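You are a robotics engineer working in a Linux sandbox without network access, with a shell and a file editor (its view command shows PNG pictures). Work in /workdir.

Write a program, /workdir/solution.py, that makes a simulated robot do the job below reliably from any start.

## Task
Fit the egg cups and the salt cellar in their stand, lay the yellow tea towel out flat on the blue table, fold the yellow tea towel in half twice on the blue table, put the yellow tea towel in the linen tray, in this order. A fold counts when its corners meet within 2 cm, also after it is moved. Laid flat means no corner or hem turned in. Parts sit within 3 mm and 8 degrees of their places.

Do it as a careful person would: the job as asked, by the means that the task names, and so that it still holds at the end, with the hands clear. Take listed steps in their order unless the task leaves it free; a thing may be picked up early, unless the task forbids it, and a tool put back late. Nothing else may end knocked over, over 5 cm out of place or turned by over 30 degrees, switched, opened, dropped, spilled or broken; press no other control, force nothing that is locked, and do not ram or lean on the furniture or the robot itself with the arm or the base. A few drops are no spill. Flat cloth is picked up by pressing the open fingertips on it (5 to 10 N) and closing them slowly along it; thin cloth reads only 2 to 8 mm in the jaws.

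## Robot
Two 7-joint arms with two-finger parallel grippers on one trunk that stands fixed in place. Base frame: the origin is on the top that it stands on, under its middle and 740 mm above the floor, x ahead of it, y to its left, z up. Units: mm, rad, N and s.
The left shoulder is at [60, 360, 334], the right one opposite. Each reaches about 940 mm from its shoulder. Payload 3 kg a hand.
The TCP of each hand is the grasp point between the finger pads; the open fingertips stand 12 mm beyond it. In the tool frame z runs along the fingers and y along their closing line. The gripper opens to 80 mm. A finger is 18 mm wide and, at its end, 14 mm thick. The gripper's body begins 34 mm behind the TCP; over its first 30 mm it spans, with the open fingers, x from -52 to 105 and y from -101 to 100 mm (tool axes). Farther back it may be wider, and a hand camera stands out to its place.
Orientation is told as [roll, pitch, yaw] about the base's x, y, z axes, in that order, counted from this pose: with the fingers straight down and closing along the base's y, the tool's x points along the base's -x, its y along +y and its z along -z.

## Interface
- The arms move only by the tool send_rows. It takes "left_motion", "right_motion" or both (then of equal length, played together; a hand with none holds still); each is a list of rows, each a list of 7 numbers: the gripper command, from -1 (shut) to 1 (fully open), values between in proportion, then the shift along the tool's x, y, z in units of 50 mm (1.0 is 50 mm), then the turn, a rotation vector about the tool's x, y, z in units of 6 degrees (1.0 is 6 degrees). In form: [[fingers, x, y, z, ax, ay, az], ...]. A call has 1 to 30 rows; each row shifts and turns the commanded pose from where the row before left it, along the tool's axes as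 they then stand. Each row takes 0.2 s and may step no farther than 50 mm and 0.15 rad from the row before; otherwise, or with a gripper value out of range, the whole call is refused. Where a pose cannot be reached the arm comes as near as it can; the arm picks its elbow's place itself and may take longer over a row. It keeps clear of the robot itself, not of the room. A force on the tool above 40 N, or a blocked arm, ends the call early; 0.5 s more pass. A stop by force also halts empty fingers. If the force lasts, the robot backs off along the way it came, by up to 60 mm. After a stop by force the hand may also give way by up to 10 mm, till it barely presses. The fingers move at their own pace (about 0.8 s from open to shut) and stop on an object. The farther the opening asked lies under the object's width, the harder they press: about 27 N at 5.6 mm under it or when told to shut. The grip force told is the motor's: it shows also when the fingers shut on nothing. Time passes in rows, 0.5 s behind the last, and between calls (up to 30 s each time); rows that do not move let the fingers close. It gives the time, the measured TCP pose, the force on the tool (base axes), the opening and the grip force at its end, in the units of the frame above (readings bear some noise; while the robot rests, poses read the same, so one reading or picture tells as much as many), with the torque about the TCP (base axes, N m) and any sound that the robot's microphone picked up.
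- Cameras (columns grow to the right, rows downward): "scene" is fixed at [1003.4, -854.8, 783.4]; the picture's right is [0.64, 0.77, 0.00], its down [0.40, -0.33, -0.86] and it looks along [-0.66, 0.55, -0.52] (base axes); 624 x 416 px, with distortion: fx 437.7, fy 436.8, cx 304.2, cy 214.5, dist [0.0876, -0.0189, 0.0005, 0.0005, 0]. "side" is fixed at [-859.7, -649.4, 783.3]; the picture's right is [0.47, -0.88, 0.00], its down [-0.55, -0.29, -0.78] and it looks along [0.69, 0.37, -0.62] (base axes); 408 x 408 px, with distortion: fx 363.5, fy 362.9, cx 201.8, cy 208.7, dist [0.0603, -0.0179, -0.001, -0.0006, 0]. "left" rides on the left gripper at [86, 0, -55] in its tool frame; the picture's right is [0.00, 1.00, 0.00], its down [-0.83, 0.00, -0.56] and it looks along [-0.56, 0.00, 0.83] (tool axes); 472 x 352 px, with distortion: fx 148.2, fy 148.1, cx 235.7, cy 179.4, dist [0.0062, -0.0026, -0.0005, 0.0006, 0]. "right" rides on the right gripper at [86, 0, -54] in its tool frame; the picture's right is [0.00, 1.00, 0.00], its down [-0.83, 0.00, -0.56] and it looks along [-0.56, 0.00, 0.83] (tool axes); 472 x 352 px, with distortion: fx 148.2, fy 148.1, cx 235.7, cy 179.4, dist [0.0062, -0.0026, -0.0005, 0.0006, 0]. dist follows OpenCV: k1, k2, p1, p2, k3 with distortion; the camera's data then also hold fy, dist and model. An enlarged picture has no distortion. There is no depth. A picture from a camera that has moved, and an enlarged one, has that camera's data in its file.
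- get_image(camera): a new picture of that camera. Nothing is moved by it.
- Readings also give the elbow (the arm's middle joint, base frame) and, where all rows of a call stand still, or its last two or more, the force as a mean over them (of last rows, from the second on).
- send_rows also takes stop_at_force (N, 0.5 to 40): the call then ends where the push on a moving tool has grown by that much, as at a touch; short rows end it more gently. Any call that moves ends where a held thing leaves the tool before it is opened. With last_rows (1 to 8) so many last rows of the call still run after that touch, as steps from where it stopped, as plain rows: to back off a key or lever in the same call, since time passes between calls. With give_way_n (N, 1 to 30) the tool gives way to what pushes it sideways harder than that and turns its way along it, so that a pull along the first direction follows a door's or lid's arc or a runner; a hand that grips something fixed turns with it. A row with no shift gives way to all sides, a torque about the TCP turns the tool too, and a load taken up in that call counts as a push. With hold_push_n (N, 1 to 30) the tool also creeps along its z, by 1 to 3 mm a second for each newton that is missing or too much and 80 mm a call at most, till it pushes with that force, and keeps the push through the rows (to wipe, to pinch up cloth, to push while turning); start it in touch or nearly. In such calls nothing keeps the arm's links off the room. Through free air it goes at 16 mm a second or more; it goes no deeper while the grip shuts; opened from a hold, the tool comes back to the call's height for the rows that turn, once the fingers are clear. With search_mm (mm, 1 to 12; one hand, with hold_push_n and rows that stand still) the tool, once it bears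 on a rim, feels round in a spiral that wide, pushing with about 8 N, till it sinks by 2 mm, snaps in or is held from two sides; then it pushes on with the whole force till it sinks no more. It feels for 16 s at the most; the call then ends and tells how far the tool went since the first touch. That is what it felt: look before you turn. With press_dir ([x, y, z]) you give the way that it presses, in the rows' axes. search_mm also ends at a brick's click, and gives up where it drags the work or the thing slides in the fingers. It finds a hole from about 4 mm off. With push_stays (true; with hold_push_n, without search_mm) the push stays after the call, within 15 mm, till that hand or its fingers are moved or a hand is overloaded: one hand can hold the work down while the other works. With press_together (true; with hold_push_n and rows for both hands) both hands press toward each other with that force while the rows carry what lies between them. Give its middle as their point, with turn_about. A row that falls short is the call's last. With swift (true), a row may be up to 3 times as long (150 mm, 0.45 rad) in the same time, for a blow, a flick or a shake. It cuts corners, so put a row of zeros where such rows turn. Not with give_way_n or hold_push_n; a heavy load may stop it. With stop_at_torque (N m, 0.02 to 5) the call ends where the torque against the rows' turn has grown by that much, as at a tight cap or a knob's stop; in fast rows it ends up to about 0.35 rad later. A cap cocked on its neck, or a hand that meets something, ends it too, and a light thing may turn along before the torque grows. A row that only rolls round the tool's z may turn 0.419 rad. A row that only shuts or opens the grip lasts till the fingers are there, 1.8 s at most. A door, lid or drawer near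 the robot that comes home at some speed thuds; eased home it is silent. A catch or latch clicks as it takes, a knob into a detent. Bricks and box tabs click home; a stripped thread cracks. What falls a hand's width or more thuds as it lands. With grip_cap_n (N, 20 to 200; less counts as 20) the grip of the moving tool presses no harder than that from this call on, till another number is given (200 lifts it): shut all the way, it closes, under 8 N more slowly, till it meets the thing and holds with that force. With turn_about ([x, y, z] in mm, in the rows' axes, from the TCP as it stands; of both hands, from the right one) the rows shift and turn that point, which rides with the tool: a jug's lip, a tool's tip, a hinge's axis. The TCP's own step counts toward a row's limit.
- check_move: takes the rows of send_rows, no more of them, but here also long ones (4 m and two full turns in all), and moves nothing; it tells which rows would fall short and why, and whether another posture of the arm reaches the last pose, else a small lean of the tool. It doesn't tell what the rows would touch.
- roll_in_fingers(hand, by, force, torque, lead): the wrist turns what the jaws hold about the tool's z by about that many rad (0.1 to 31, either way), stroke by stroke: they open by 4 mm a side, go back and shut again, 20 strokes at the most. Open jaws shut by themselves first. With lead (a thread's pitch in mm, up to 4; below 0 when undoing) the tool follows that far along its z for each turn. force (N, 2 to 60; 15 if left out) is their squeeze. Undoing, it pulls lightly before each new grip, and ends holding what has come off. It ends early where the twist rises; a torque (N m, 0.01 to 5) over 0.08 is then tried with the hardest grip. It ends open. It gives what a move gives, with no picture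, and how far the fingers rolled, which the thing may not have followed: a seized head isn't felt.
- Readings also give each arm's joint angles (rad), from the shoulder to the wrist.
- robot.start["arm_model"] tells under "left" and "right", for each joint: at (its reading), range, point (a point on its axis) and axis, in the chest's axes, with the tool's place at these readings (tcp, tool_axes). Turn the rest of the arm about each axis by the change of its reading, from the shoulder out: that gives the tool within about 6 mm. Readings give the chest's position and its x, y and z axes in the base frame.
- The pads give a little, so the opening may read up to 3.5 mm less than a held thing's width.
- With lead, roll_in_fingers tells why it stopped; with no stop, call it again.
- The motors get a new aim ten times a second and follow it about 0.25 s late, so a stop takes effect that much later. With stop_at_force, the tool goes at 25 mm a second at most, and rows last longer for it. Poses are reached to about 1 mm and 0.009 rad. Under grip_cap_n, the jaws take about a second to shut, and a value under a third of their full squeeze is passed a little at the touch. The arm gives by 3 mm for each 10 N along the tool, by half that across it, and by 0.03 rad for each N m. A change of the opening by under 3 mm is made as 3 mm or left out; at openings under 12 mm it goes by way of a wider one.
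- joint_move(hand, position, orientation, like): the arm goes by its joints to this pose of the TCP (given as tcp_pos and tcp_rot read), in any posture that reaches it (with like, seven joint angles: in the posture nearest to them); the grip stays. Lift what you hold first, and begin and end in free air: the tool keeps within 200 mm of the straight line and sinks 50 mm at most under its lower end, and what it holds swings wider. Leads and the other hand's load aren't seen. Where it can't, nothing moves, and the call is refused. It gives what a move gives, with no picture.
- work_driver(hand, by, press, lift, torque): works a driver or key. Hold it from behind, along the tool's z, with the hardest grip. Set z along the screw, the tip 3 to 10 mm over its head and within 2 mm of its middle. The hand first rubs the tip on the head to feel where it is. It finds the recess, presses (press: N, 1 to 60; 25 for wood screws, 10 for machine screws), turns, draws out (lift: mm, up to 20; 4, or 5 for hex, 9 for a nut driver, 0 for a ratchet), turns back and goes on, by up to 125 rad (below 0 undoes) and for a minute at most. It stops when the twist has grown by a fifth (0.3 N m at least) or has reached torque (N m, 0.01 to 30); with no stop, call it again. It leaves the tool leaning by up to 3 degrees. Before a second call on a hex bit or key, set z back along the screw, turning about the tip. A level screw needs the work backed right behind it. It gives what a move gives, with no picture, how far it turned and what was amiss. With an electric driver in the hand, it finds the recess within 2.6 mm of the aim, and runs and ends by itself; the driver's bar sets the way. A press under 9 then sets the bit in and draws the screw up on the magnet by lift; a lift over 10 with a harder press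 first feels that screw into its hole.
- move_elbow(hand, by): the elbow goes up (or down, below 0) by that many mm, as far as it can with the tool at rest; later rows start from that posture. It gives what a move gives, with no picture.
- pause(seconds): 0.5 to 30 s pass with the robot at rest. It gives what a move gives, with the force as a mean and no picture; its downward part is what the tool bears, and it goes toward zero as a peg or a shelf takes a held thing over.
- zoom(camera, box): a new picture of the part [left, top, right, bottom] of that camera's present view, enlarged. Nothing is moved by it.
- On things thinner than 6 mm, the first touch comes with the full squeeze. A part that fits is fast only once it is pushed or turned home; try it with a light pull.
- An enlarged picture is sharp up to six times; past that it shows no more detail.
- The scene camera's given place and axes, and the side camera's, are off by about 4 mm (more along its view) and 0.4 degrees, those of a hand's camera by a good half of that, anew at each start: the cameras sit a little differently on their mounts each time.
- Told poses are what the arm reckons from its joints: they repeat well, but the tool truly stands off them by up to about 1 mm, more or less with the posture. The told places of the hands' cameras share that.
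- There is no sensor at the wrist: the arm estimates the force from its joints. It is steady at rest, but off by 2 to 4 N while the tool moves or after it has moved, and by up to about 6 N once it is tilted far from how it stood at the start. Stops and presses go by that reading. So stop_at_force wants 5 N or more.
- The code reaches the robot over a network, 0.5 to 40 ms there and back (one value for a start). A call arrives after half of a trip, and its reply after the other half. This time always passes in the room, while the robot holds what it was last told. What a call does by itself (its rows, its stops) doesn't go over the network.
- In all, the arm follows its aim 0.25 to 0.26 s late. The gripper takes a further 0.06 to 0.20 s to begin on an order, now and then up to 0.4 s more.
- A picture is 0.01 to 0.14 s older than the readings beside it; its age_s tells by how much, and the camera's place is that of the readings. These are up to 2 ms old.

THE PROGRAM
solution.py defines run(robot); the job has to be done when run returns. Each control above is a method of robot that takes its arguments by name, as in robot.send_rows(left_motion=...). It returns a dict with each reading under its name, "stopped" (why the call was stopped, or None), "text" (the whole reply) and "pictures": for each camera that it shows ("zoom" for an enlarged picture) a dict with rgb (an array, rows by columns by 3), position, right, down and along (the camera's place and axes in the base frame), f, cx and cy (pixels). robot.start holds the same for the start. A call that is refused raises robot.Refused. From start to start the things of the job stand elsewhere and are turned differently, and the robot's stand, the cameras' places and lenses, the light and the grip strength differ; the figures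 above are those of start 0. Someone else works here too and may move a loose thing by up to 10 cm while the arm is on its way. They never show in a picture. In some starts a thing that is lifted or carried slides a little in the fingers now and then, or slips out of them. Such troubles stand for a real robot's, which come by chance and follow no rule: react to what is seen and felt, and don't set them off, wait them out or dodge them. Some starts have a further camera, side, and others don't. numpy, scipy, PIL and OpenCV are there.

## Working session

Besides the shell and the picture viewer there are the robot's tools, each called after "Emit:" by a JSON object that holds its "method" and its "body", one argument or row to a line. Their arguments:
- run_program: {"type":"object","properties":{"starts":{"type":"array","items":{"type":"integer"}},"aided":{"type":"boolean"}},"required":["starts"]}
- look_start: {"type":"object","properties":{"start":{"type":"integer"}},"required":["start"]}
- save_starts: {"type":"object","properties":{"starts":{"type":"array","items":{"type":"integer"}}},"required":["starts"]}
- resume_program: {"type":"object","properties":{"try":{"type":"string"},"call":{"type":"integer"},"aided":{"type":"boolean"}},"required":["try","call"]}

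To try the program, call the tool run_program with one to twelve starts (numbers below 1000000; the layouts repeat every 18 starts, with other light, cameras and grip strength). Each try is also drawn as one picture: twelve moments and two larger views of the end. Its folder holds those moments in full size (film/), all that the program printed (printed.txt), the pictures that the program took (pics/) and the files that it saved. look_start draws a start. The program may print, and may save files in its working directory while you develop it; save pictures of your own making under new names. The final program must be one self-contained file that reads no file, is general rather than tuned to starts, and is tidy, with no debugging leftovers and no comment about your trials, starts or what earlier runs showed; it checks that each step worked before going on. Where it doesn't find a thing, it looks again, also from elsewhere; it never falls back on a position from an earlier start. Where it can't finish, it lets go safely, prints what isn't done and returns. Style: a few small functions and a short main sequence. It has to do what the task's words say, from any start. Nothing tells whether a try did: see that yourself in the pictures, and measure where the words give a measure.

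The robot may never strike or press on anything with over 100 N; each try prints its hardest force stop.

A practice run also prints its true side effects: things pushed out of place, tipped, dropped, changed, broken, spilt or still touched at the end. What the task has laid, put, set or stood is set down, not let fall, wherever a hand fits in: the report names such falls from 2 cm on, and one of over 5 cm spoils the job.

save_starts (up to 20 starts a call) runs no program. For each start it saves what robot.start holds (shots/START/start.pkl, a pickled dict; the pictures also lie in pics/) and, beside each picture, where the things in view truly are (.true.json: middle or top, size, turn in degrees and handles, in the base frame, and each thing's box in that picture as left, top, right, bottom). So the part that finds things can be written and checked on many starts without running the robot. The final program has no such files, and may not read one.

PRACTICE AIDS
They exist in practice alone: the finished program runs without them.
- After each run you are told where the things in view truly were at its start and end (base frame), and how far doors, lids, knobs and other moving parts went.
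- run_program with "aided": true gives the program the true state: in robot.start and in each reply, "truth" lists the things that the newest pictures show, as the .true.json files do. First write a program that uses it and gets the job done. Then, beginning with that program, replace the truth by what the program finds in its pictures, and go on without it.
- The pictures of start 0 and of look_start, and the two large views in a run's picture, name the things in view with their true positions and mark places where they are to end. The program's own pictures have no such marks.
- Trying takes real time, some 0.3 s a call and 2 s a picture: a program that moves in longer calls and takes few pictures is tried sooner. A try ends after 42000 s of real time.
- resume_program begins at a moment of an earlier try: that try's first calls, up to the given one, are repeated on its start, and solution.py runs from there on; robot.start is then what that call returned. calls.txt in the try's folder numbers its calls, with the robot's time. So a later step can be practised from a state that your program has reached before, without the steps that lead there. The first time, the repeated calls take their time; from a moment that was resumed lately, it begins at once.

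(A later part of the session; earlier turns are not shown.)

View /workdir/dev/v.png

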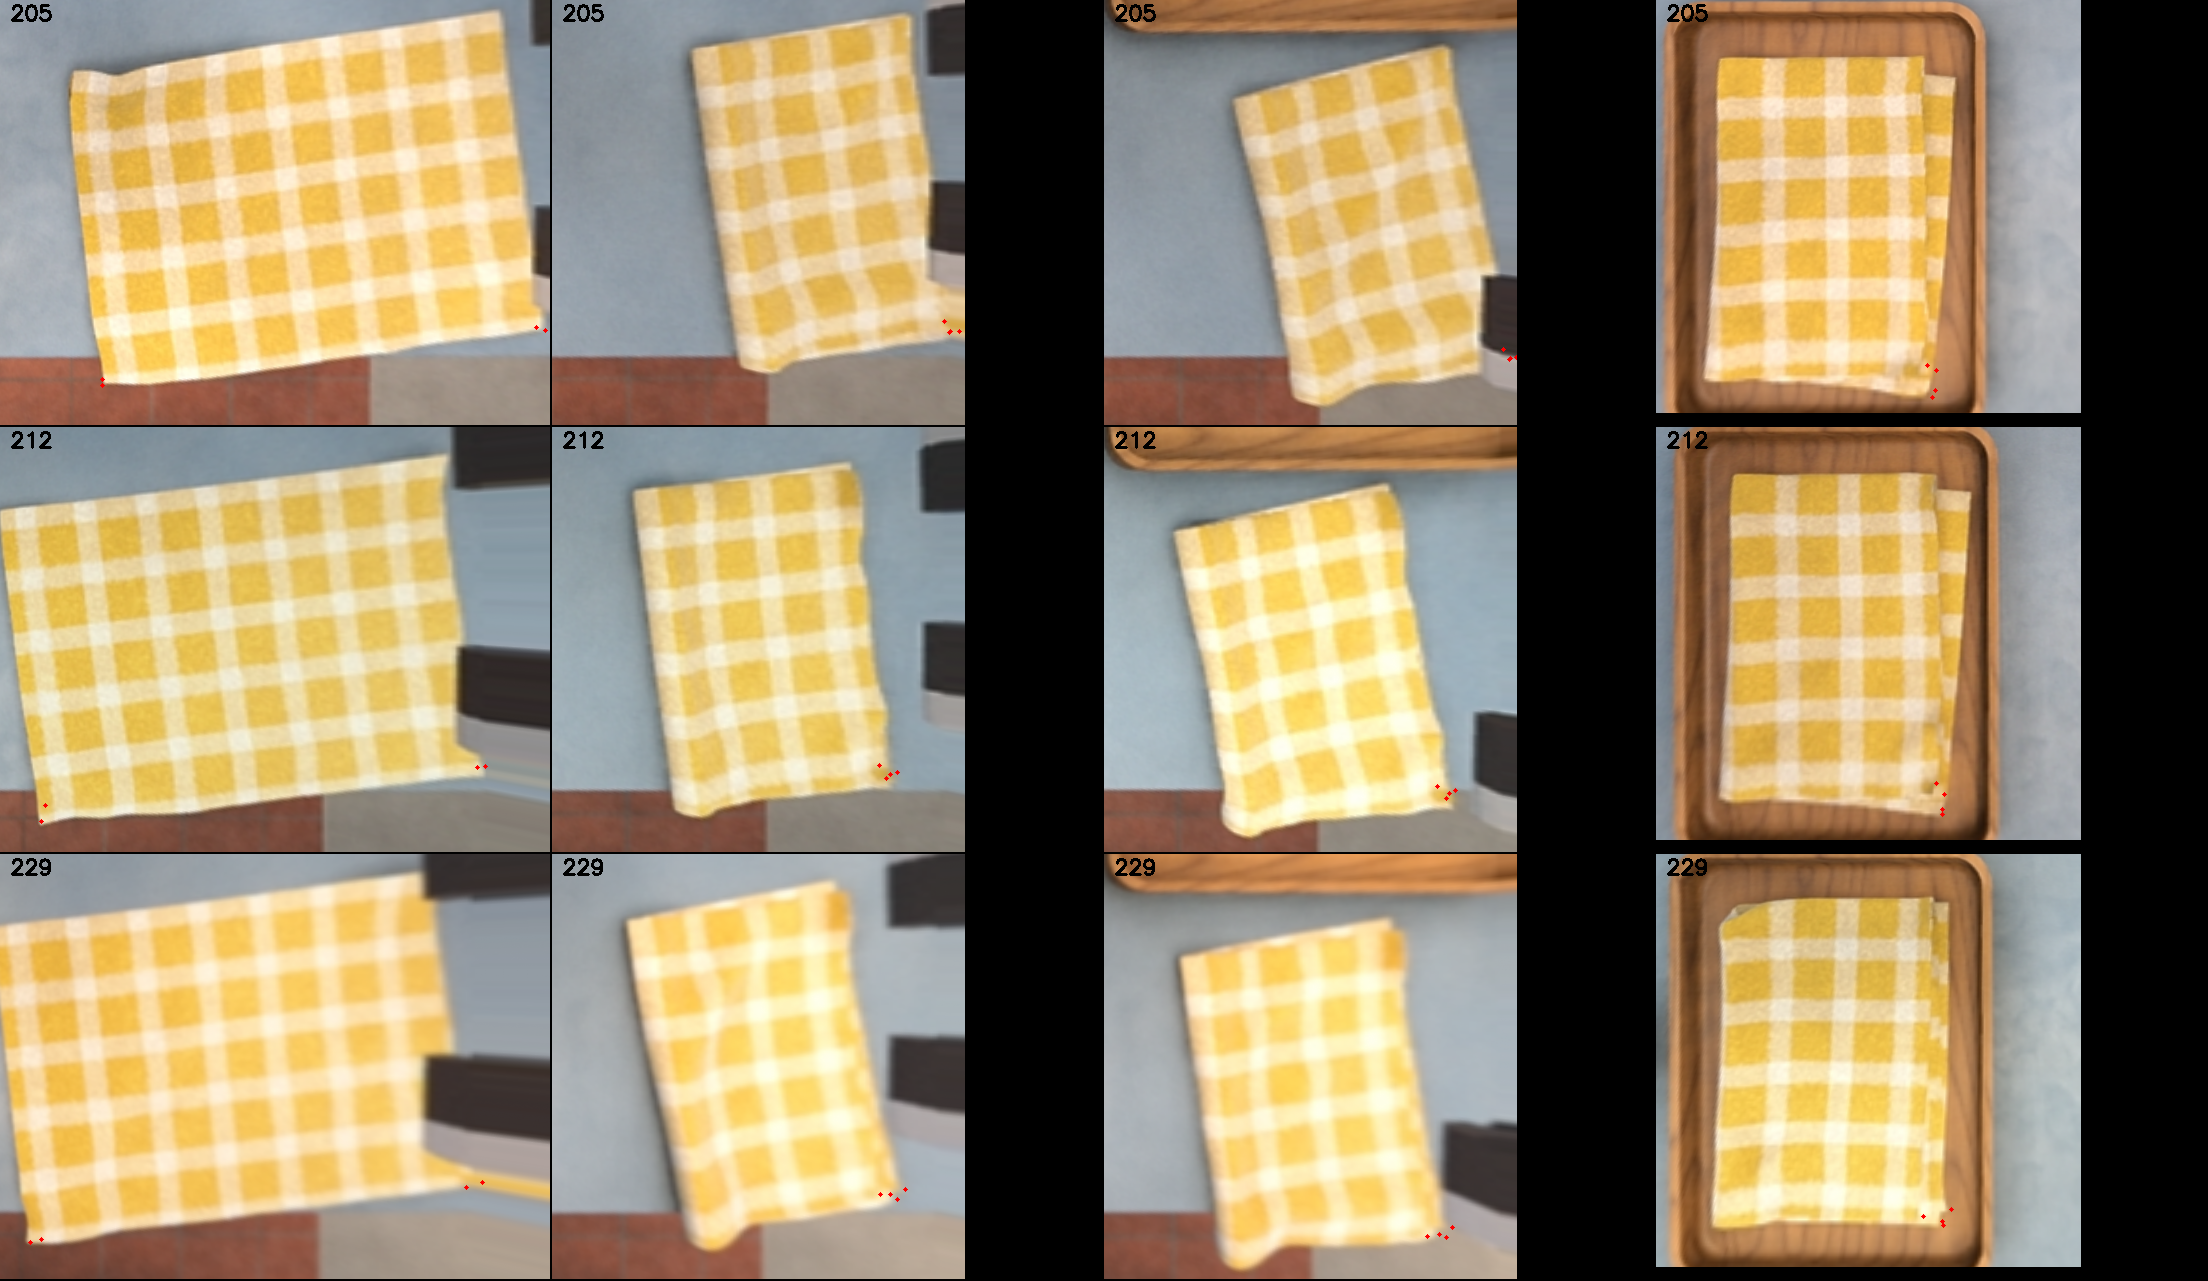

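```bash
cd /workdir/dev; wc -l parts/*.py; cat parts/a_motion.py
```

```text
   233 parts/a_motion.py
    99 parts/b_arm.py
   130 parts/c_vision.py
   128 parts/d_table.py
   170 parts/e1_reach.py
   261 parts/e2_parts.py
   297 parts/e3_fit.py
    66 parts/f1_tray.py
   683 parts/f2_towel.py
    73 parts/g_main.py
  2140 total
import contextlib
import dataclasses
import itertools

import cv2
import numpy as np
from scipy import ndimage, optimize
from scipy.spatial.transform import Rotation

HANDS = ("left", "right")
OTHER = {"left": "right", "right": "left"}
SHOULDER = {"left": np.array([60.0, 360.0, 334.0]), "right": np.array([60.0, -360.0, 334.0])}
SIDE = {"left": 1.0, "right": -1.0}
DOWN = np.diag([-1.0, 1.0, -1.0])
UP = np.array([0.0, 0.0, 1.0])
QUARTERS = np.array([(-1, 1), (1, 1), (1, -1), (-1, -1)], float)
RANDOM = np.random.default_rng(0)


class Trouble(Exception):
    """A step did not work."""


# ---------------------------------------------------------------- geometry

def unit(v):
    v = np.asarray(v, float)
    return v / np.maximum(np.linalg.norm(v, axis=-1, keepdims=True), 1e-9)


def length(v):
    return np.linalg.norm(v, axis=-1)


def heading(angle):
    return np.stack([np.cos(angle), np.sin(angle)], -1)


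def angle_of(v):
    return np.arctan2(v[..., 1], v[..., 0])


def across(v):
    """The vector turned a quarter turn to the left."""
    return np.stack([-v[..., 1], v[..., 0]], -1)


def lifted(xy, z=0.0):
    xy = np.asarray(xy, float)
    return np.concatenate([xy, np.broadcast_to(np.asarray(z, float)[..., None], xy[..., :1].shape)], -1)


def turned(v, angle):
    return np.asarray(v, float) @ np.array([heading(angle), across(heading(angle))])


def lattice(low, high, step):
    return np.dstack(np.meshgrid(*[np.arange(a, b, step) for a, b in zip(low, high)], indexing="ij"))


def wrap(angle, near=0.0, period=2 * np.pi):
    return (angle - near + period / 2) % period + near - period / 2


def pose(xy, z, yaw, lean=(0.0, 0.0)):
    """A hand's pose: the TCP, the heading of its camera, and the way its fingers lean (rad)."""
    return np.array([xy[0], xy[1], z, yaw, lean[0], lean[1]], float)


def shifted(p, dx=0.0, dy=0.0, dz=0.0):
    return p + np.array([dx, dy, dz, 0.0, 0.0, 0.0])


def axes_of(p):
    """The tool's axes, as columns, of one pose or of several."""
    _, _, _, yaw, lean_x, lean_y = np.reshape(p, (-1, 6)).T
    turn = Rotation.from_rotvec(np.c_[lean_y, -lean_x, 0 * yaw]) * Rotation.from_rotvec(yaw[:, None] * UP)
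    return (turn.as_matrix() @ DOWN).reshape(*np.shape(p)[:-1], 3, 3)


def bearing(hand, xy):
    """The direction of a point as seen from an arm's foot."""
    return wrap(angle_of(np.asarray(xy)[..., :2] - SHOULDER[hand][:2]), -0.7)


def wrist_yaw(hand, xy, yaw):
    """The yaw, give or take whole turns, that lies within the wrist's range at that point."""
    return wrap(yaw, bearing(hand, xy) - 0.785 * SIDE[hand])


# ---------------------------------------------------------------- the robot

class Rig:
    """The robot, with the poses and openings that its hands were last told."""

    def __init__(self, robot):
        self.robot = robot
        self.state = robot.start
        self.aim = {h: self.measured(h, bearing(h, self.state[h + "_tcp_pos"]) - 0.785 * SIDE[h]) for h in HANDS}
        self.opening = {h: min(self.width(h), 80.0) if self.width(h) > 15 else 0.0 for h in HANDS}
        self.camera_error = {h: np.zeros(2) for h in HANDS}
        self.last_posture = {}

    def call(self, name, **arguments):
        try:
            reply = getattr(self.robot, name)(**arguments)
        except self.robot.Refused as refusal:
            raise Trouble(f"{name} was refused: {refusal}") from refusal
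        if "left_tcp_pos" in reply:
            self.state = reply
        return reply

    def measured(self, hand, near=None):
        axes = Rotation.from_euler("xyz", self.state[hand + "_tcp_rot"]).as_matrix() @ DOWN
        lean = unit(axes[:2, 2]) * np.arctan2(length(axes[:2, 2]), -axes[2, 2])
        twist = axes_of(pose((0, 0), 0, 0, lean)).T @ axes
        yaw = wrap(np.arctan2(twist[0, 1], twist[0, 0]), self.aim[hand][3] if near is None else near)
        return np.array([*self.state[hand + "_tcp_pos"], yaw, *lean])

    def width(self, hand):
        return self.state[hand + "_width"]

    def force(self, hand):
        return np.array(self.state[hand + "_wrist_force"])

    def holds(self, hand, force=1.0):
        return self.opening[hand] == 0 and self.width(hand) > 1.2 and self.state[hand + "_grip_force"] > force

    def track(self, paths, step, turn=0.14):
        """The poses, one for each row, by which the hands go through their paths in step with each other."""
        track = {h: [self.aim[h]] for h in paths}
        for goals in zip(*paths.values()):
            legs = {h: g - track[h][-1] for h, g in zip(paths, goals)}
            count = max(max(length(d[:3]) / step, length(d[3:]) / turn) for d in legs.values())
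            shares = np.linspace(0, 1, max(1, int(np.ceil(count - 1e-6))) + 1)[1:, None]
            for h, d in legs.items():
                track[h] += list(track[h][-1] + shares * d)
        return {h: np.array(poses[1:]) for h, poses in track.items()}

    def rows(self, track):
        rows = {}
        for h, poses in track.items():
            poses = np.vstack([self.aim[h], poses])
            axes = axes_of(poses)
            back = axes[:-1].transpose(0, 2, 1)
            shifts = (back @ np.diff(poses[:, :3], axis=0)[..., None])[..., 0] / 50
            turns = Rotation.from_matrix(back @ axes[1:]).as_rotvec() / np.radians(6)
            rows[h + "_motion"] = np.c_[np.full(len(shifts), self.opening[h] / 40 - 1), shifts, turns].tolist()
        return rows

    def misses(self, track):
        """How far the hands are from each row of a track."""
        return np.max([length(poses[:, :3] - self.state[h + "_tcp_pos"]) for h, poses in track.items()], axis=0)

    def move(self, paths, step=48.0, **options):
        """Takes each hand through its list of poses. Tells why it stopped early, else None."""
        track = self.track(paths, step)
        for first in range(0, len(self.misses(track)), 30):
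            part = {h: poses[first:first + 30] for h, poses in track.items()}
            reply = self.call("send_rows", **self.rows(part), **options)
            allowed = 2.5 if any("short" in key or "reach" in key for key in reply) else 9.0
            why = reply["stopped"] or ("a row fell short" if self.misses(part)[-1] > allowed else None)
            for h, poses in part.items():
                self.aim[h] = self.measured(h, (self.aim[h][3] + poses[-1, 3]) / 2) if why else poses[-1]
            if why:
                return why
        return None

    def go(self, paths, step=48.0):
        """Like move, but sees to it that the hands arrive."""
        track = self.track(paths, step)
        for _ in range(5):
            why = self.move(track, step)
            rising = all(poses[-1, 2] > self.aim[h][2] + 5 for h, poses in track.items())
            if why and "short" not in why and "left the tool" not in why and not ("force" in why and rising):
                raise Trouble(why)
            misses = self.misses(track)
            if misses[-1] < 4:
                return
            self.aim.update({h: self.measured(h) for h in track})
            track = {h: poses[min(misses.argmin() + 1, len(poses) - 1):] for h, poses in track.items()}
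        raise Trouble("a hand cannot get to its place")

    def shift(self, hands, dx=0.0, dy=0.0, dz=0.0, step=48.0):
        self.go({h: [shifted(self.aim[h], dx, dy, dz)] for h in hands}, step)

    def rise(self, hands, dz, step=14.0):
        """Lifts hands off what they pressed on; that may take more than one try."""
        goals = {h: [shifted(self.aim[h], dz=dz)] for h in hands}
        if self.move(goals, step) and self.move(goals, step):
            self.go(goals, step)

    def press(self, hands, depth=2.3):
        """Lowers hands in small steps, till the arms give by that much; each millimetre is about 2 N."""
        def given(h):
            return self.measured(h)[2] - self.aim[h][2]

        wanted = {h: depth * (1 - length(self.aim[h][4:]) / 2) + np.clip(given(h), -1.0, 0.8) for h in hands}
        most = {h: self.force(h)[2] + 2.4 * depth for h in hands}
        for _ in range(12):
            steps = {h: np.clip(wanted[h] - given(h), 0, 1.5 - length(self.aim[h][4:])) * (self.force(h)[2] < most[h]) for h in hands}
            if max(steps.values()) < 0.4 or self.move({h: [shifted(self.aim[h], dz=-d)] for h, d in steps.items()}, 0.4):
                return

    def raise_elbows(self, hands=HANDS):
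        """Brings back up the elbows that have swung out to a side."""
        for h in hands:
            elbow = (self.state[h + "_elbow"] - SHOULDER[h])[:2]
            if abs(across(heading(bearing(h, self.aim[h]))) @ elbow) > 35:
                self.call("move_elbow", hand=h, by=200)

    def jaws(self, openings, drift=None):
        """Takes the fingers through lists of openings; the hands drift by so much for each millimetre of these."""
        rows = {h: [] for h in openings}
        for h, widths in openings.items():
            for width in widths:
                shift = drift[h] * (width - self.opening[h]) if drift else np.zeros(3)
                rows[h].append([float(width) / 40 - 1, *(shift @ axes_of(self.aim[h]) / 50).tolist(), 0, 0, 0])
                self.opening[h], self.aim[h] = float(width), shifted(self.aim[h], *shift)
        why = self.call("send_rows", **{h + "_motion": r for h, r in rows.items()})["stopped"]
        if why:
            self.aim.update({h: self.measured(h) for h in rows})
            self.opening.update({h: min(self.width(h), 80.0) for h in rows if self.state[h + "_grip_force"] < 2})
        return why

    def can(self, paths):
        try:
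            return "short" not in self.call("check_move", **self.rows(self.track(paths, 400.0, 1.2)))["text"]
        except Trouble:
            return False

    def grip(self, hands, opening):
        return self.jaws({h: [opening] for h in hands})
```

```bash
cd /workdir/dev; cat parts/f2_towel.py | head -420
```

```text
# ---------------------------------------------------------------- seeing the towel

TOWEL = np.array([351.0, 511.0])
FRONT, NEAR_HEM, MIDDLE = TABLE_HALF[0], 8.0, 100.0
EDGE_BLUR = 4.5
RELAYS = 12
NEAR_CORNER, FAR_CORNER = {"left": 0, "right": 3}, {"left": 1, "right": 2}
FLAP_WAYS = {"left": (0.9, 0.45), "right": (0.9, -0.45)}


class Patch:
    """The points of the table's frame that the towel covers. Corners go: near left, far left, far right, near right."""

    def __init__(self, grid, mask, colour):
        self.points = grid[mask]
        self.area = mask.sum() * (grid[1, 0, 0] - grid[0, 0, 0]) ** 2
        if self.area < 1500:
            raise Trouble("the towel is not to be seen")
        rim = mask & ~ndimage.binary_erosion(mask)
        kernel = disc(int(36 / (grid[1, 0, 0] - grid[0, 0, 0]))).astype(np.float32)
        cover = cv2.filter2D(mask.astype(np.float32), -1, kernel / kernel.sum(), borderType=cv2.BORDER_CONSTANT)
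        self.edge, self.angles = grid[rim], 2 * np.pi * cover[rim]
        self.tips = np.array([self.farthest(way) for way in QUARTERS])
        self.turn = angle_of(across(self.tips[2:].sum(0) - self.tips[:2].sum(0)))
        self.corners = np.array([self.corner(tip, way) for tip, way in zip(self.tips, QUARTERS)])
        self.near, self.far = self.corners[[0, 3]].mean(0), self.corners[[1, 2]].mean(0)
        self.curls, self.sides = length(self.tips - self.corners), length(self.corners - np.roll(self.corners, 1, axis=0))
        slope = np.dot(np.dstack(np.gradient(ndimage.gaussian_filter(colour[..., 1], 1)))[mask], [1, 1j])
        self.weave = slope ** 4 / np.maximum(abs(slope), 1e-6) ** 2

    def farthest(self, way, sharpness=0.0, foot=None):
        """The end that lies farthest along a way, with a gain for being pointed; given an arm's foot, within its reach."""
        beyond = 0.0 if foot is None else np.maximum(10 * (self.edge[:, 0] > FRONT - 8), abs(length(self.edge - foot) - 470) - 280)
        return self.edge[np.argmax(self.edge @ unit(way) - sharpness * self.angles - 3 * beyond)]

    def corner(self, tip, way):
        """Where the two edges beside a tip would meet."""
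        local = turned(self.edge - tip, -self.turn) * way
        beside = (local > -20) & (abs(local[:, ::-1] + 55) < 30)
        return tip + turned(way * (local * beside).sum(0) / np.maximum(beside.sum(0), 1), self.turn)

    def inward(self, tip):
        return unit(self.points[length(self.points - tip) < 50].mean(0) - tip)

    def brink(self, point, inward):
        """Where the line along which a way leads in through a point crosses the edge."""
        beside = self.edge[abs((self.edge - point) @ across(inward)) < 10] - point
        return point + inward * np.percentile((beside @ inward)[beside @ inward < 40], 50)

    def checks(self, point):
        """The way that the checks run round a point, as a complex number of four times that angle."""
        return np.exp(1j * np.angle(self.weave[length(self.points - point) < 42].sum()))

    def misfits(self, size):
        """How far the corners lie from those of such a rectangle, as much of it as is over the table."""
        corners = self.corners.copy()
        for far, near in ((1, 0), (2, 3)):
            side = corners[far] - corners[near]
            corners[far] += unit(side) * max(0.0, size[0] - length(side)) * (self.tips[far, 0] > FRONT - 6)
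        corners, ideal = corners - corners.mean(0), QUARTERS * size / 2
        turn = np.arctan2((across(ideal) * corners).sum(), (ideal * corners).sum())
        return length(turned(ideal, turn) - corners)

    def misfit(self, size):
        return self.misfits(size).max()

    def flaws(self):
        """How much is amiss at each corner of the towel, laid out."""
        return np.maximum(self.misfits(TOWEL), self.curls + 2)

    def is_gathered(self):
        return self.misfit(TOWEL) > 26 or self.sides[::2].mean() < TOWEL[1] - 22

    def is_flat(self):
        whole = (self.sides > np.tile(TOWEL[::-1], 2) - 12).all() and self.area > 0.95 * TOWEL.prod()
        return whole and self.flaws().max() < 9.5 and self.tips[:, 0].max() < FRONT - 4


def towel_in(views, table):
    grid = lattice((-160, -330), (FRONT - 1, 560), 2.0)
    colour, seen = top_view(views, lifted(table.at(grid), 3.0))
    free = seen & (inside(grid, *table.tray, TRAY_HALF) < -5) & (inside(table.at(grid), *table.stand, STAND.half) < -8)
    yellow = (free & (colour[..., 1] > 0.6) & (colour[..., 2] > 0.25)).astype(np.uint8)
    cloth = (free & (colour[..., 1] > 0.25)).astype(np.uint8) & cv2.dilate(yellow, disc(14))
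    return Patch(grid, main_part(cv2.morphologyEx(cloth, cv2.MORPH_OPEN, disc(1)), yellow), colour)


def front_edge(view, table):
    """A point of the table's front edge, from where a view shows it bare; or None."""
    grid = lattice((FRONT - 26, -260), (FRONT + 26, 460), 1.0)[:, ::6]
    colour, seen = view.sample(lifted(table.at(grid)))
    grid, warmth = grid[:, seen.all(0)], colour[:, seen.all(0), 1]
    inner, outer = warmth[:6].mean(0), warmth[-6:].mean(0)
    bare = (inner < inner.min(initial=0.1) + 0.15) & (outer > inner + 0.35)
    if bare.sum() > 6:
        widths = np.clip((outer - warmth)[:, bare] / (outer - inner)[bare], 0, 1).sum(0)
        return np.median(grid[0, bare] + np.outer(widths - EDGE_BLUR, (1, 0)), axis=0)
    return None


def towel_on_table(rig, table, hands=HANDS):
    """The towel, as those hands see it from where they are."""
    views = []
    for h in hands:
        y = table.of(rig.aim[h])[1]
        field = [(x, y + SIDE[h] * dy) for x in (-110, 400) for dy in (-215 if len(hands) > 1 else -290, 150)]
        views.append(look(rig, h, lifted(table.at(field))))
        views[-1].position[:2] -= turned(rig.camera_error[h], rig.aim[h][3])
    points = [point for point in (front_edge(view, table) for view in views) if point is not None]
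    if len(points) == 2 and points[0][1] - points[1][1] > 300:
        table.set_front(*points)
    return towel_in(views, table)


def check_cameras(rig, table):
    """Finds how far off the hands' cameras see the towel under them, from two looks with a quarter turn between."""
    first = dict(rig.aim)
    windows = {h: lifted(lattice(p[:2] - 60, p[:2] + 60, 1.0), 3.0) for h, p in first.items()}

    def checks():
        return {h: look(rig, h, w[::20, ::20].reshape(-1, 3)).sample(w)[0][..., 1].copy() for h, w in windows.items()}

    before = checks()
    rig.go({h: [table.pose(h, table.of(p), p[2], p[3] - table.angle + np.pi / 2)] for h, p in first.items()})
    for h, after in checks().items():
        match = cv2.matchTemplate(after, before[h][14:-14, 14:-14], cv2.TM_CCOEFF_NORMED)
        weights = np.maximum(0, match - match.max() + 0.02)
        shift = turned(np.array(ndimage.center_of_mass(weights)) - 14, -first[h][3])
        if match.max() > 0.7:
            rig.camera_error[h] = -(shift + across(shift)) / 2
    rig.go({h: [p] for h, p in first.items()})


def survey(rig, table, hands=HANDS, middle=MIDDLE, spread=215.0):
    """Looks down on the towel from over its two ends."""
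    lift(rig, table, hands, 130)
    goals = {h: [table.pose(h, (190, middle + spread * SIDE[h]), 300, -SIDE[h] * np.pi / 2)] for h in hands}
    away = [h for h in hands if length((rig.aim[h] - goals[h][0])[:2]) > 450 or length(rig.aim[h][4:]) > 0.3]
    if 0 < len(away) < len(hands):
        rig.go({OTHER[away[0]]: goals[OTHER[away[0]]]})
    for h in away:
        hover(rig, table, h, table.of(goals[h][0]), 300, -SIDE[h] * np.pi / 2)
    rig.go(goals)
    straighten(rig, table, hands)
    return towel_on_table(rig, table, hands)


def survey_laid(rig, table):
    """Looks down on the towel; when it first lies spread out, the hands' cameras are checked on it."""
    patch = survey(rig, table)
    if patch.area < 0.8 * TOWEL.prod() or all(error.any() for error in rig.camera_error.values()):
        return patch
    check_cameras(rig, table)
    return towel_on_table(rig, table)


def towel_in_heap(rig, table):
    """The towel as the right hand sees it beside the table."""
    grid = lattice((-400, -1300), (420, -450), 3.0)
    colour, seen = look(rig, "right").sample(lifted(table.at(grid), 6.0))
    colour = colour - np.median(colour[seen], axis=0) * [0, 1, 1]
    yellow = (seen & (colour[..., 1] > 0.05) & (colour[..., 2] > 0.2)).astype(np.uint8)
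    yellow = cv2.morphologyEx(yellow, cv2.MORPH_OPEN, disc(1))
    return Patch(grid, main_part(cv2.morphologyEx(yellow, cv2.MORPH_CLOSE, disc(6)), yellow), colour)


# ---------------------------------------------------------------- handling the towel

def pinch(rig, table, spots, opening, layers=1, roll=0.0, sweep=0.0, wary=False, rise=39.0):
    """Presses the open fingertips on the cloth, closes them slowly and lifts it a little. Tells which hands missed.

    Each hand has a spot: its point, and the way along which it closes. With roll, the finger that this way
    points from is the lower one; with sweep, the other one does that much more of the closing. Fingers that have
    shut while rubbing on the table often hold feebly, and are shut anew just above it.
    """
    poses, above, drift = {}, {}, {}
    for h, (point, way) in spots.items():
        yaw = wrap(angle_of(way) + np.pi / 2, rig.aim[h][3] - table.angle, np.pi)
        poses[h], above[h] = table.pose(h, point, 15, yaw), [table.pose(h, point, 100, yaw)]
        poses[h][2] = tip_drop(poses[h]) + 3.0 + 1.2 * layers
        poses[h][4:] += roll * way @ table.axes
        drift[h] = lifted(sweep / 2 * way @ table.axes)
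        rig.opening[h] = opening
    rig.go(above)
    rig.raise_elbows(poses)
    if wary:
        rig.move({h: [p] for h, p in poses.items()}, stop_at_force=10.0)
    else:
        rig.go({h: [shifted(p, dz=25)] for h, p in poses.items()}, step=20.0)
        rig.move({h: [p] for h, p in poses.items()}, step=6.0)
    for depth in (2.3, 1.2, 0.6):
        rig.press(poses, depth)
        if not rig.jaws({h: [*np.linspace(rig.opening[h], min(rig.opening[h], 12), 7)[1:], 0, 0] for h in poses}, drift):
            break
    rig.opening.update(dict.fromkeys(poses, 0.0))
    rig.rise(poses, 3)
    for _ in range(2):
        slack = [h for h in poses if rig.width(h) > 1.2 and not rig.holds(h, 12.0)]
        if slack:
            rig.jaws({h: [rig.width(h) + 4.5] for h in slack})
            rig.grip(slack, 0.0)
    rig.rise(poses, rise)
    return [h for h in poses if not rig.holds(h, 2.8)]


def pinch_tip(rig, table, hand, patch, tip, depth, wish):
    """Takes a pointed end of the towel by one of its two hems, with the hand's heading as near to a wish as may be."""
    inward, angle = patch.inward(tip), patch.angles[length(patch.edge - tip).argmin()]
    point = np.minimum(tip + depth * inward, (FRONT - 12, table.tray[0][1] - TRAY_HALF[1] - 48))
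    yaws = [angle_of(inward) + side * angle / 2 + back for side in (-1, 1) for back in (0, np.pi)]
    yaw = min(yaws, key=lambda y: strain(hand, table.pose(hand, point, 15, y)) + abs(wrap(y - wish)))
    way = across(heading(yaw)) * np.sign(across(heading(yaw)) @ inward)
    rig.opening[hand] = 50.0
    rig.go({hand: [table.pose(hand, point, 130, yaw)]})
    return not pinch(rig, table, {hand: (point, way)}, 50.0, roll=0.025)


def take_tip(rig, table, hand, way, middle, patch=None, toward=None):
    """Takes the end of the towel that lies farthest along a way, a little deeper after each miss."""
    for depth in (24.0, 28.0, 33.0, 39.0):
        patch = patch or survey(rig, table, [hand], middle)
        tip = patch.farthest(way, 22.0, table.of(SHOULDER[hand]))
        if pinch_tip(rig, table, hand, patch, tip, depth, -SIDE[hand] * np.pi / 2 if toward is None else angle_of(toward - tip)):
            return
        let_go(rig, table, [hand])
        patch = None
    raise Trouble("a corner of the towel cannot be picked up")


def hold(rig, table):
    """The middle, the span and the turn of the line between the hands."""
    left, right = table.of(rig.aim["left"]), table.of(rig.aim["right"])
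    return (left + right) / 2, length(left - right), wrap(angle_of(left - right) - np.pi / 2)


def check_hold(rig, hands=HANDS):
    if not all(rig.holds(h) for h in hands):
        raise Trouble("the towel slipped out of the fingers")


def stretch(rig, table, most):
    """Draws the hands apart till the towel is taut. Tells their span."""
    centre, span, turn = hold(rig, table)
    z = rig.aim["left"][2]
    rig.move({h: [p] for h, p in table.pair(centre, span + 10, z, turn).items()}, step=3.0)
    rig.move({h: [p] for h, p in table.pair(centre, most, z, turn).items()}, step=10.0, stop_at_force=6.0)
    check_hold(rig)
    return hold(rig, table)[1]


def lay(rig, table, span, profile, y=MIDDLE, step=32.0):
    """Takes the hands, side by side, through a list of x and z."""
    follow(rig, [table.pair(np.array([x, y]), span, z) for x, z in profile], step)
    check_hold(rig)


def let_go(rig, table, hands=HANDS, opening=40.0, away=(0.0, 0.0)):
    """Lowers the hands that hold the towel, opens them, draws them away and lifts them."""
    held = [h for h in hands if rig.holds(h) and rig.aim[h][2] > 46]
    if held:
        rig.go({h: [np.r_[p[:3], rig.aim[h][3], p[4:]]] for h in held
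                for p in [table.pose(h, table.of(rig.aim[h]), 45, rig.aim[h][3] - table.angle)]}, step=30.0)
    rig.grip(hands, opening)
    if any(away):
        rig.shift(hands, *np.array(away) @ table.axes, 15, step=24.0)
    lift(rig, table, hands, 130)


# ---------------------------------------------------------------- laying the towel out

def fetch_towel(rig, table):
    """Takes the towel from its heap, by the end that is nearest to the blue table, and draws it onto that."""
    hand = "right"
    foot = table.of(SHOULDER[hand])
    for attempt in range(6):
        spot = np.array([20.0 - 60 * (attempt % 3), -830.0])
        if not hover(rig, table, hand, spot, 330, angle_of(spot - foot)):
            continue
        heap = towel_in_heap(rig, table)
        from_middle = heap.edge - heap.points.mean(0)
        awkward = np.maximum(0, abs(length(heap.edge - foot) - 450) - 220)
        tip = heap.edge[np.argmax(length(from_middle) + 0.6 * from_middle @ unit((1.0, 1.0)) - 3 * awkward)]
        inward = heap.inward(tip)
        point = tip + (24 + 8 * attempt) * inward
        radial = angle_of(point - foot)
        yaw = radial + np.clip(wrap(angle_of(inward) - radial, 0, np.pi), -0.6, 0.6)
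        rig.go({hand: [table.pose(hand, point, 170, yaw)]})
        if not pinch(rig, table, {hand: (point, across(heading(yaw)))}, 56.0, layers=2, wary=True) and carry_over(rig, table):
            return let_go(rig, table, [hand], 80.0, (-45.0, 0.0))
        rig.grip([hand], 56.0)
        lift(rig, table, [hand], 200)
    raise Trouble("the towel cannot be picked up")


def carry_over(rig, table):
    """Lifts the towel clear of everything, and draws it over the front edge. Tells whether it came off its heap."""
    hand = "right"
    out, radius = heading(bearing(hand, rig.aim[hand])), length(rig.aim[hand][:2] - SHOULDER[hand][:2])
    lift(rig, table, [hand], 200)
    rig.go({hand: [pose(SHOULDER[hand][:2] + out * r, z, rig.aim[hand][3], out * lean)
                   for r, z, lean in ((max(340, radius - 60), 480, 0.1), (400, 740, 0.5))]})
    if not rig.holds(hand):
        return False
    rig.raise_elbows([hand])
    swing(rig, hand, table.pose(hand, (FRONT + 45, -70), 700, 1.2, True), 440, 750)
    rig.go({hand: [table.pose(hand, xy, z, 1.2, z > 100) for xy, z in
                   (((FRONT + 55, 120), 450), ((FRONT + 50, 150), 330), ((60, 50), 300), ((25, 40), 130))]}, step=42.0)
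    check_hold(rig, [hand])
    return True


def stretch_diagonal(rig, table, slack_span):
    """Lifts the towel by the two ends that the hands hold, and tells how far apart these are."""
    lift(rig, table, HANDS, 120)
    follow(rig, [table.pair(np.array([190.0, MIDDLE]), slack_span, 370)])
    rig.raise_elbows()
    return stretch(rig, table, 580)


def lay_flaps(rig, table, span):
    """Lays the towel down as it hangs between two ends, drawing it in over the front edge to spread its flaps."""
    lay(rig, table, span - 12, [(FRONT + 45, 370), (FRONT + 45, 175), (FRONT - 15, 150), (120, 75), (65, 60)], MIDDLE - 10)
    rig.raise_elbows()


def find_tail(rig, table):
    """The end of the towel that trails from the left hand, or None if it hangs too short for the right one."""
    with contextlib.suppress(Trouble):
        tail = survey(rig, table, ["right"], 235.0)
        if tail.points[:, 1].min() < 215:
            return tail
    return None


def hold_corners(rig, table, patch, way):
    """Gets opposite corners into the hands and lays the towel down from them. Hanging, its lowest point is a corner."""
    for attempt in range(5):
        if patch.farthest(way, 22.0)[1] < -20:
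            rest(rig, table, "right")
        else:
            rig.go({"right": [table.pose("right", (230, -260), 330, np.pi / 2, True)]})
        take_tip(rig, table, "left", way, 0.0, patch)
        lift(rig, table, ["left"], 150)
        rig.go({"left": [table.pose("left", xy, z, -1.0, True) for xy, z in (((200, 60), 480), ((230, -40), 670))]})
        rig.raise_elbows(["left"])
        rig.go({"left": [table.pose("left", xy, z, -1.0, True) for xy, z in (((235, -50), 610), ((130, 350), 340))]}, 40.0)
        check_hold(rig, ["left"])
        tail = find_tail(rig, table)
        if tail is None:
            rest(rig, table, "right")
            rig.go({"left": [table.pose("left", xy, z, -1.0, True) for xy, z in (((200, -40), 340), ((200, 230), 110))]}, 40.0)
            let_go(rig, table, ["left"])
            patch, way = survey(rig, table), (0.25, -1.0)
            continue
        take_tip(rig, table, "right", (0.25, -1.0), 235.0, tail)
        span = stretch_diagonal(rig, table, 320)
        lay_flaps(rig, table, span)
        if span > 550:
            return
        let_go(rig, table)
        patch, way = survey(rig, table), (1.0, 0.3 - 0.6 * (attempt % 2))
    raise Trouble("two corners of the towel cannot be got")


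def upper_flap(rig, table):
    """The hand on whose side the upper of the two flaps lies: its checks run on where the two overlap."""
    patch = towel_in(fixed_views(rig, square(table.at((220, MIDDLE)), 230, 0)), table)
    tips = {h: patch.farthest(FLAP_WAYS[h], 22.0) for h in HANDS}
    overlap = patch.checks((tips["left"] + tips["right"]) / 2 - [130, 0])
    return min(HANDS, key=lambda h: abs(patch.checks(tips[h] - [48, -14 * SIDE[h]]) - overlap))


def lay_out_by_flap(rig, table, hand):
    """One hand gives up its end of the diagonal for the flap on its side. The two then hold a long edge."""
    let_go(rig, table, [hand])
    take_tip(rig, table, hand, FLAP_WAYS[hand], MIDDLE, toward=table.of(rig.aim[OTHER[hand]]))
    check_hold(rig)
    lay_out(rig, table)


def lay_out(rig, table):
    """Lets the towel hang from the long hem between the hands, and draws it out till that is over the front edge."""
    lift(rig, table, HANDS, 90)
    for z in (230, 390)[int(hold(rig, table)[0][0] > 190):]:
        follow(rig, [table.pair(np.array([200.0, MIDDLE]), min(hold(rig, table)[1], 430), z)])
        straighten(rig, table)
    span = stretch(rig, table, 496) - 14
    if span < 375:
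        raise Trouble("the hands do not hold the long edge of the towel")
    lay(rig, table, span, [(0, 390), (-20, 355), (30, 318), (180, 195), (330, 72), (FRONT + 25, 32)])
    rig.grip(HANDS, 30.0)
    rig.rise(HANDS, 30)


def pinch_corners(rig, table, patch, ends, beside=14, depths=(0, 5, 12)):
    """Takes the long hem that far beside a corner with each of these hands. One that misses tries again, farther in."""
    along = {h: unit(patch.tips[3 - k] - patch.tips[k]) for h, k in ends.items()}
    inward, hands = {h: across(along[h]) * (-1) ** k for h, k in ends.items()}, list(ends)
    for deeper in depths:
        spots = {h: (patch.tips[ends[h]] + along[h] * (beside + deeper) + inward[h] * (18 + deeper), inward[h]) for h in hands}
        rig.go({h: [table.pose(h, spots[h][0], 130, angle_of(along[h]))] for h in hands})
        hands = pinch(rig, table, spots, 50.0 + deeper, roll=0.025)
        if not hands:
            return True
        let_go(rig, table, hands)
        patch = survey(rig, table, hands)
    let_go(rig, table)
    return False


def relay_by_diagonal(rig, table, patch, sound):
    """Hangs the towel from the far corner on its sound side and from the opposite one, so that the others fall open."""
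    other = OTHER[sound]
    if pinch_corners(rig, table, patch, {sound: FAR_CORNER[sound]}):
        rig.shift([sound], *np.array([-45.0, -55 * SIDE[sound]]) @ table.axes, 30)
        if pinch_corners(rig, table, patch, {other: NEAR_CORNER[other]}, depths=(9, 5, 12)):
            lay_flaps(rig, table, stretch_diagonal(rig, table, 470))
            lay_out_by_flap(rig, table, other)
```

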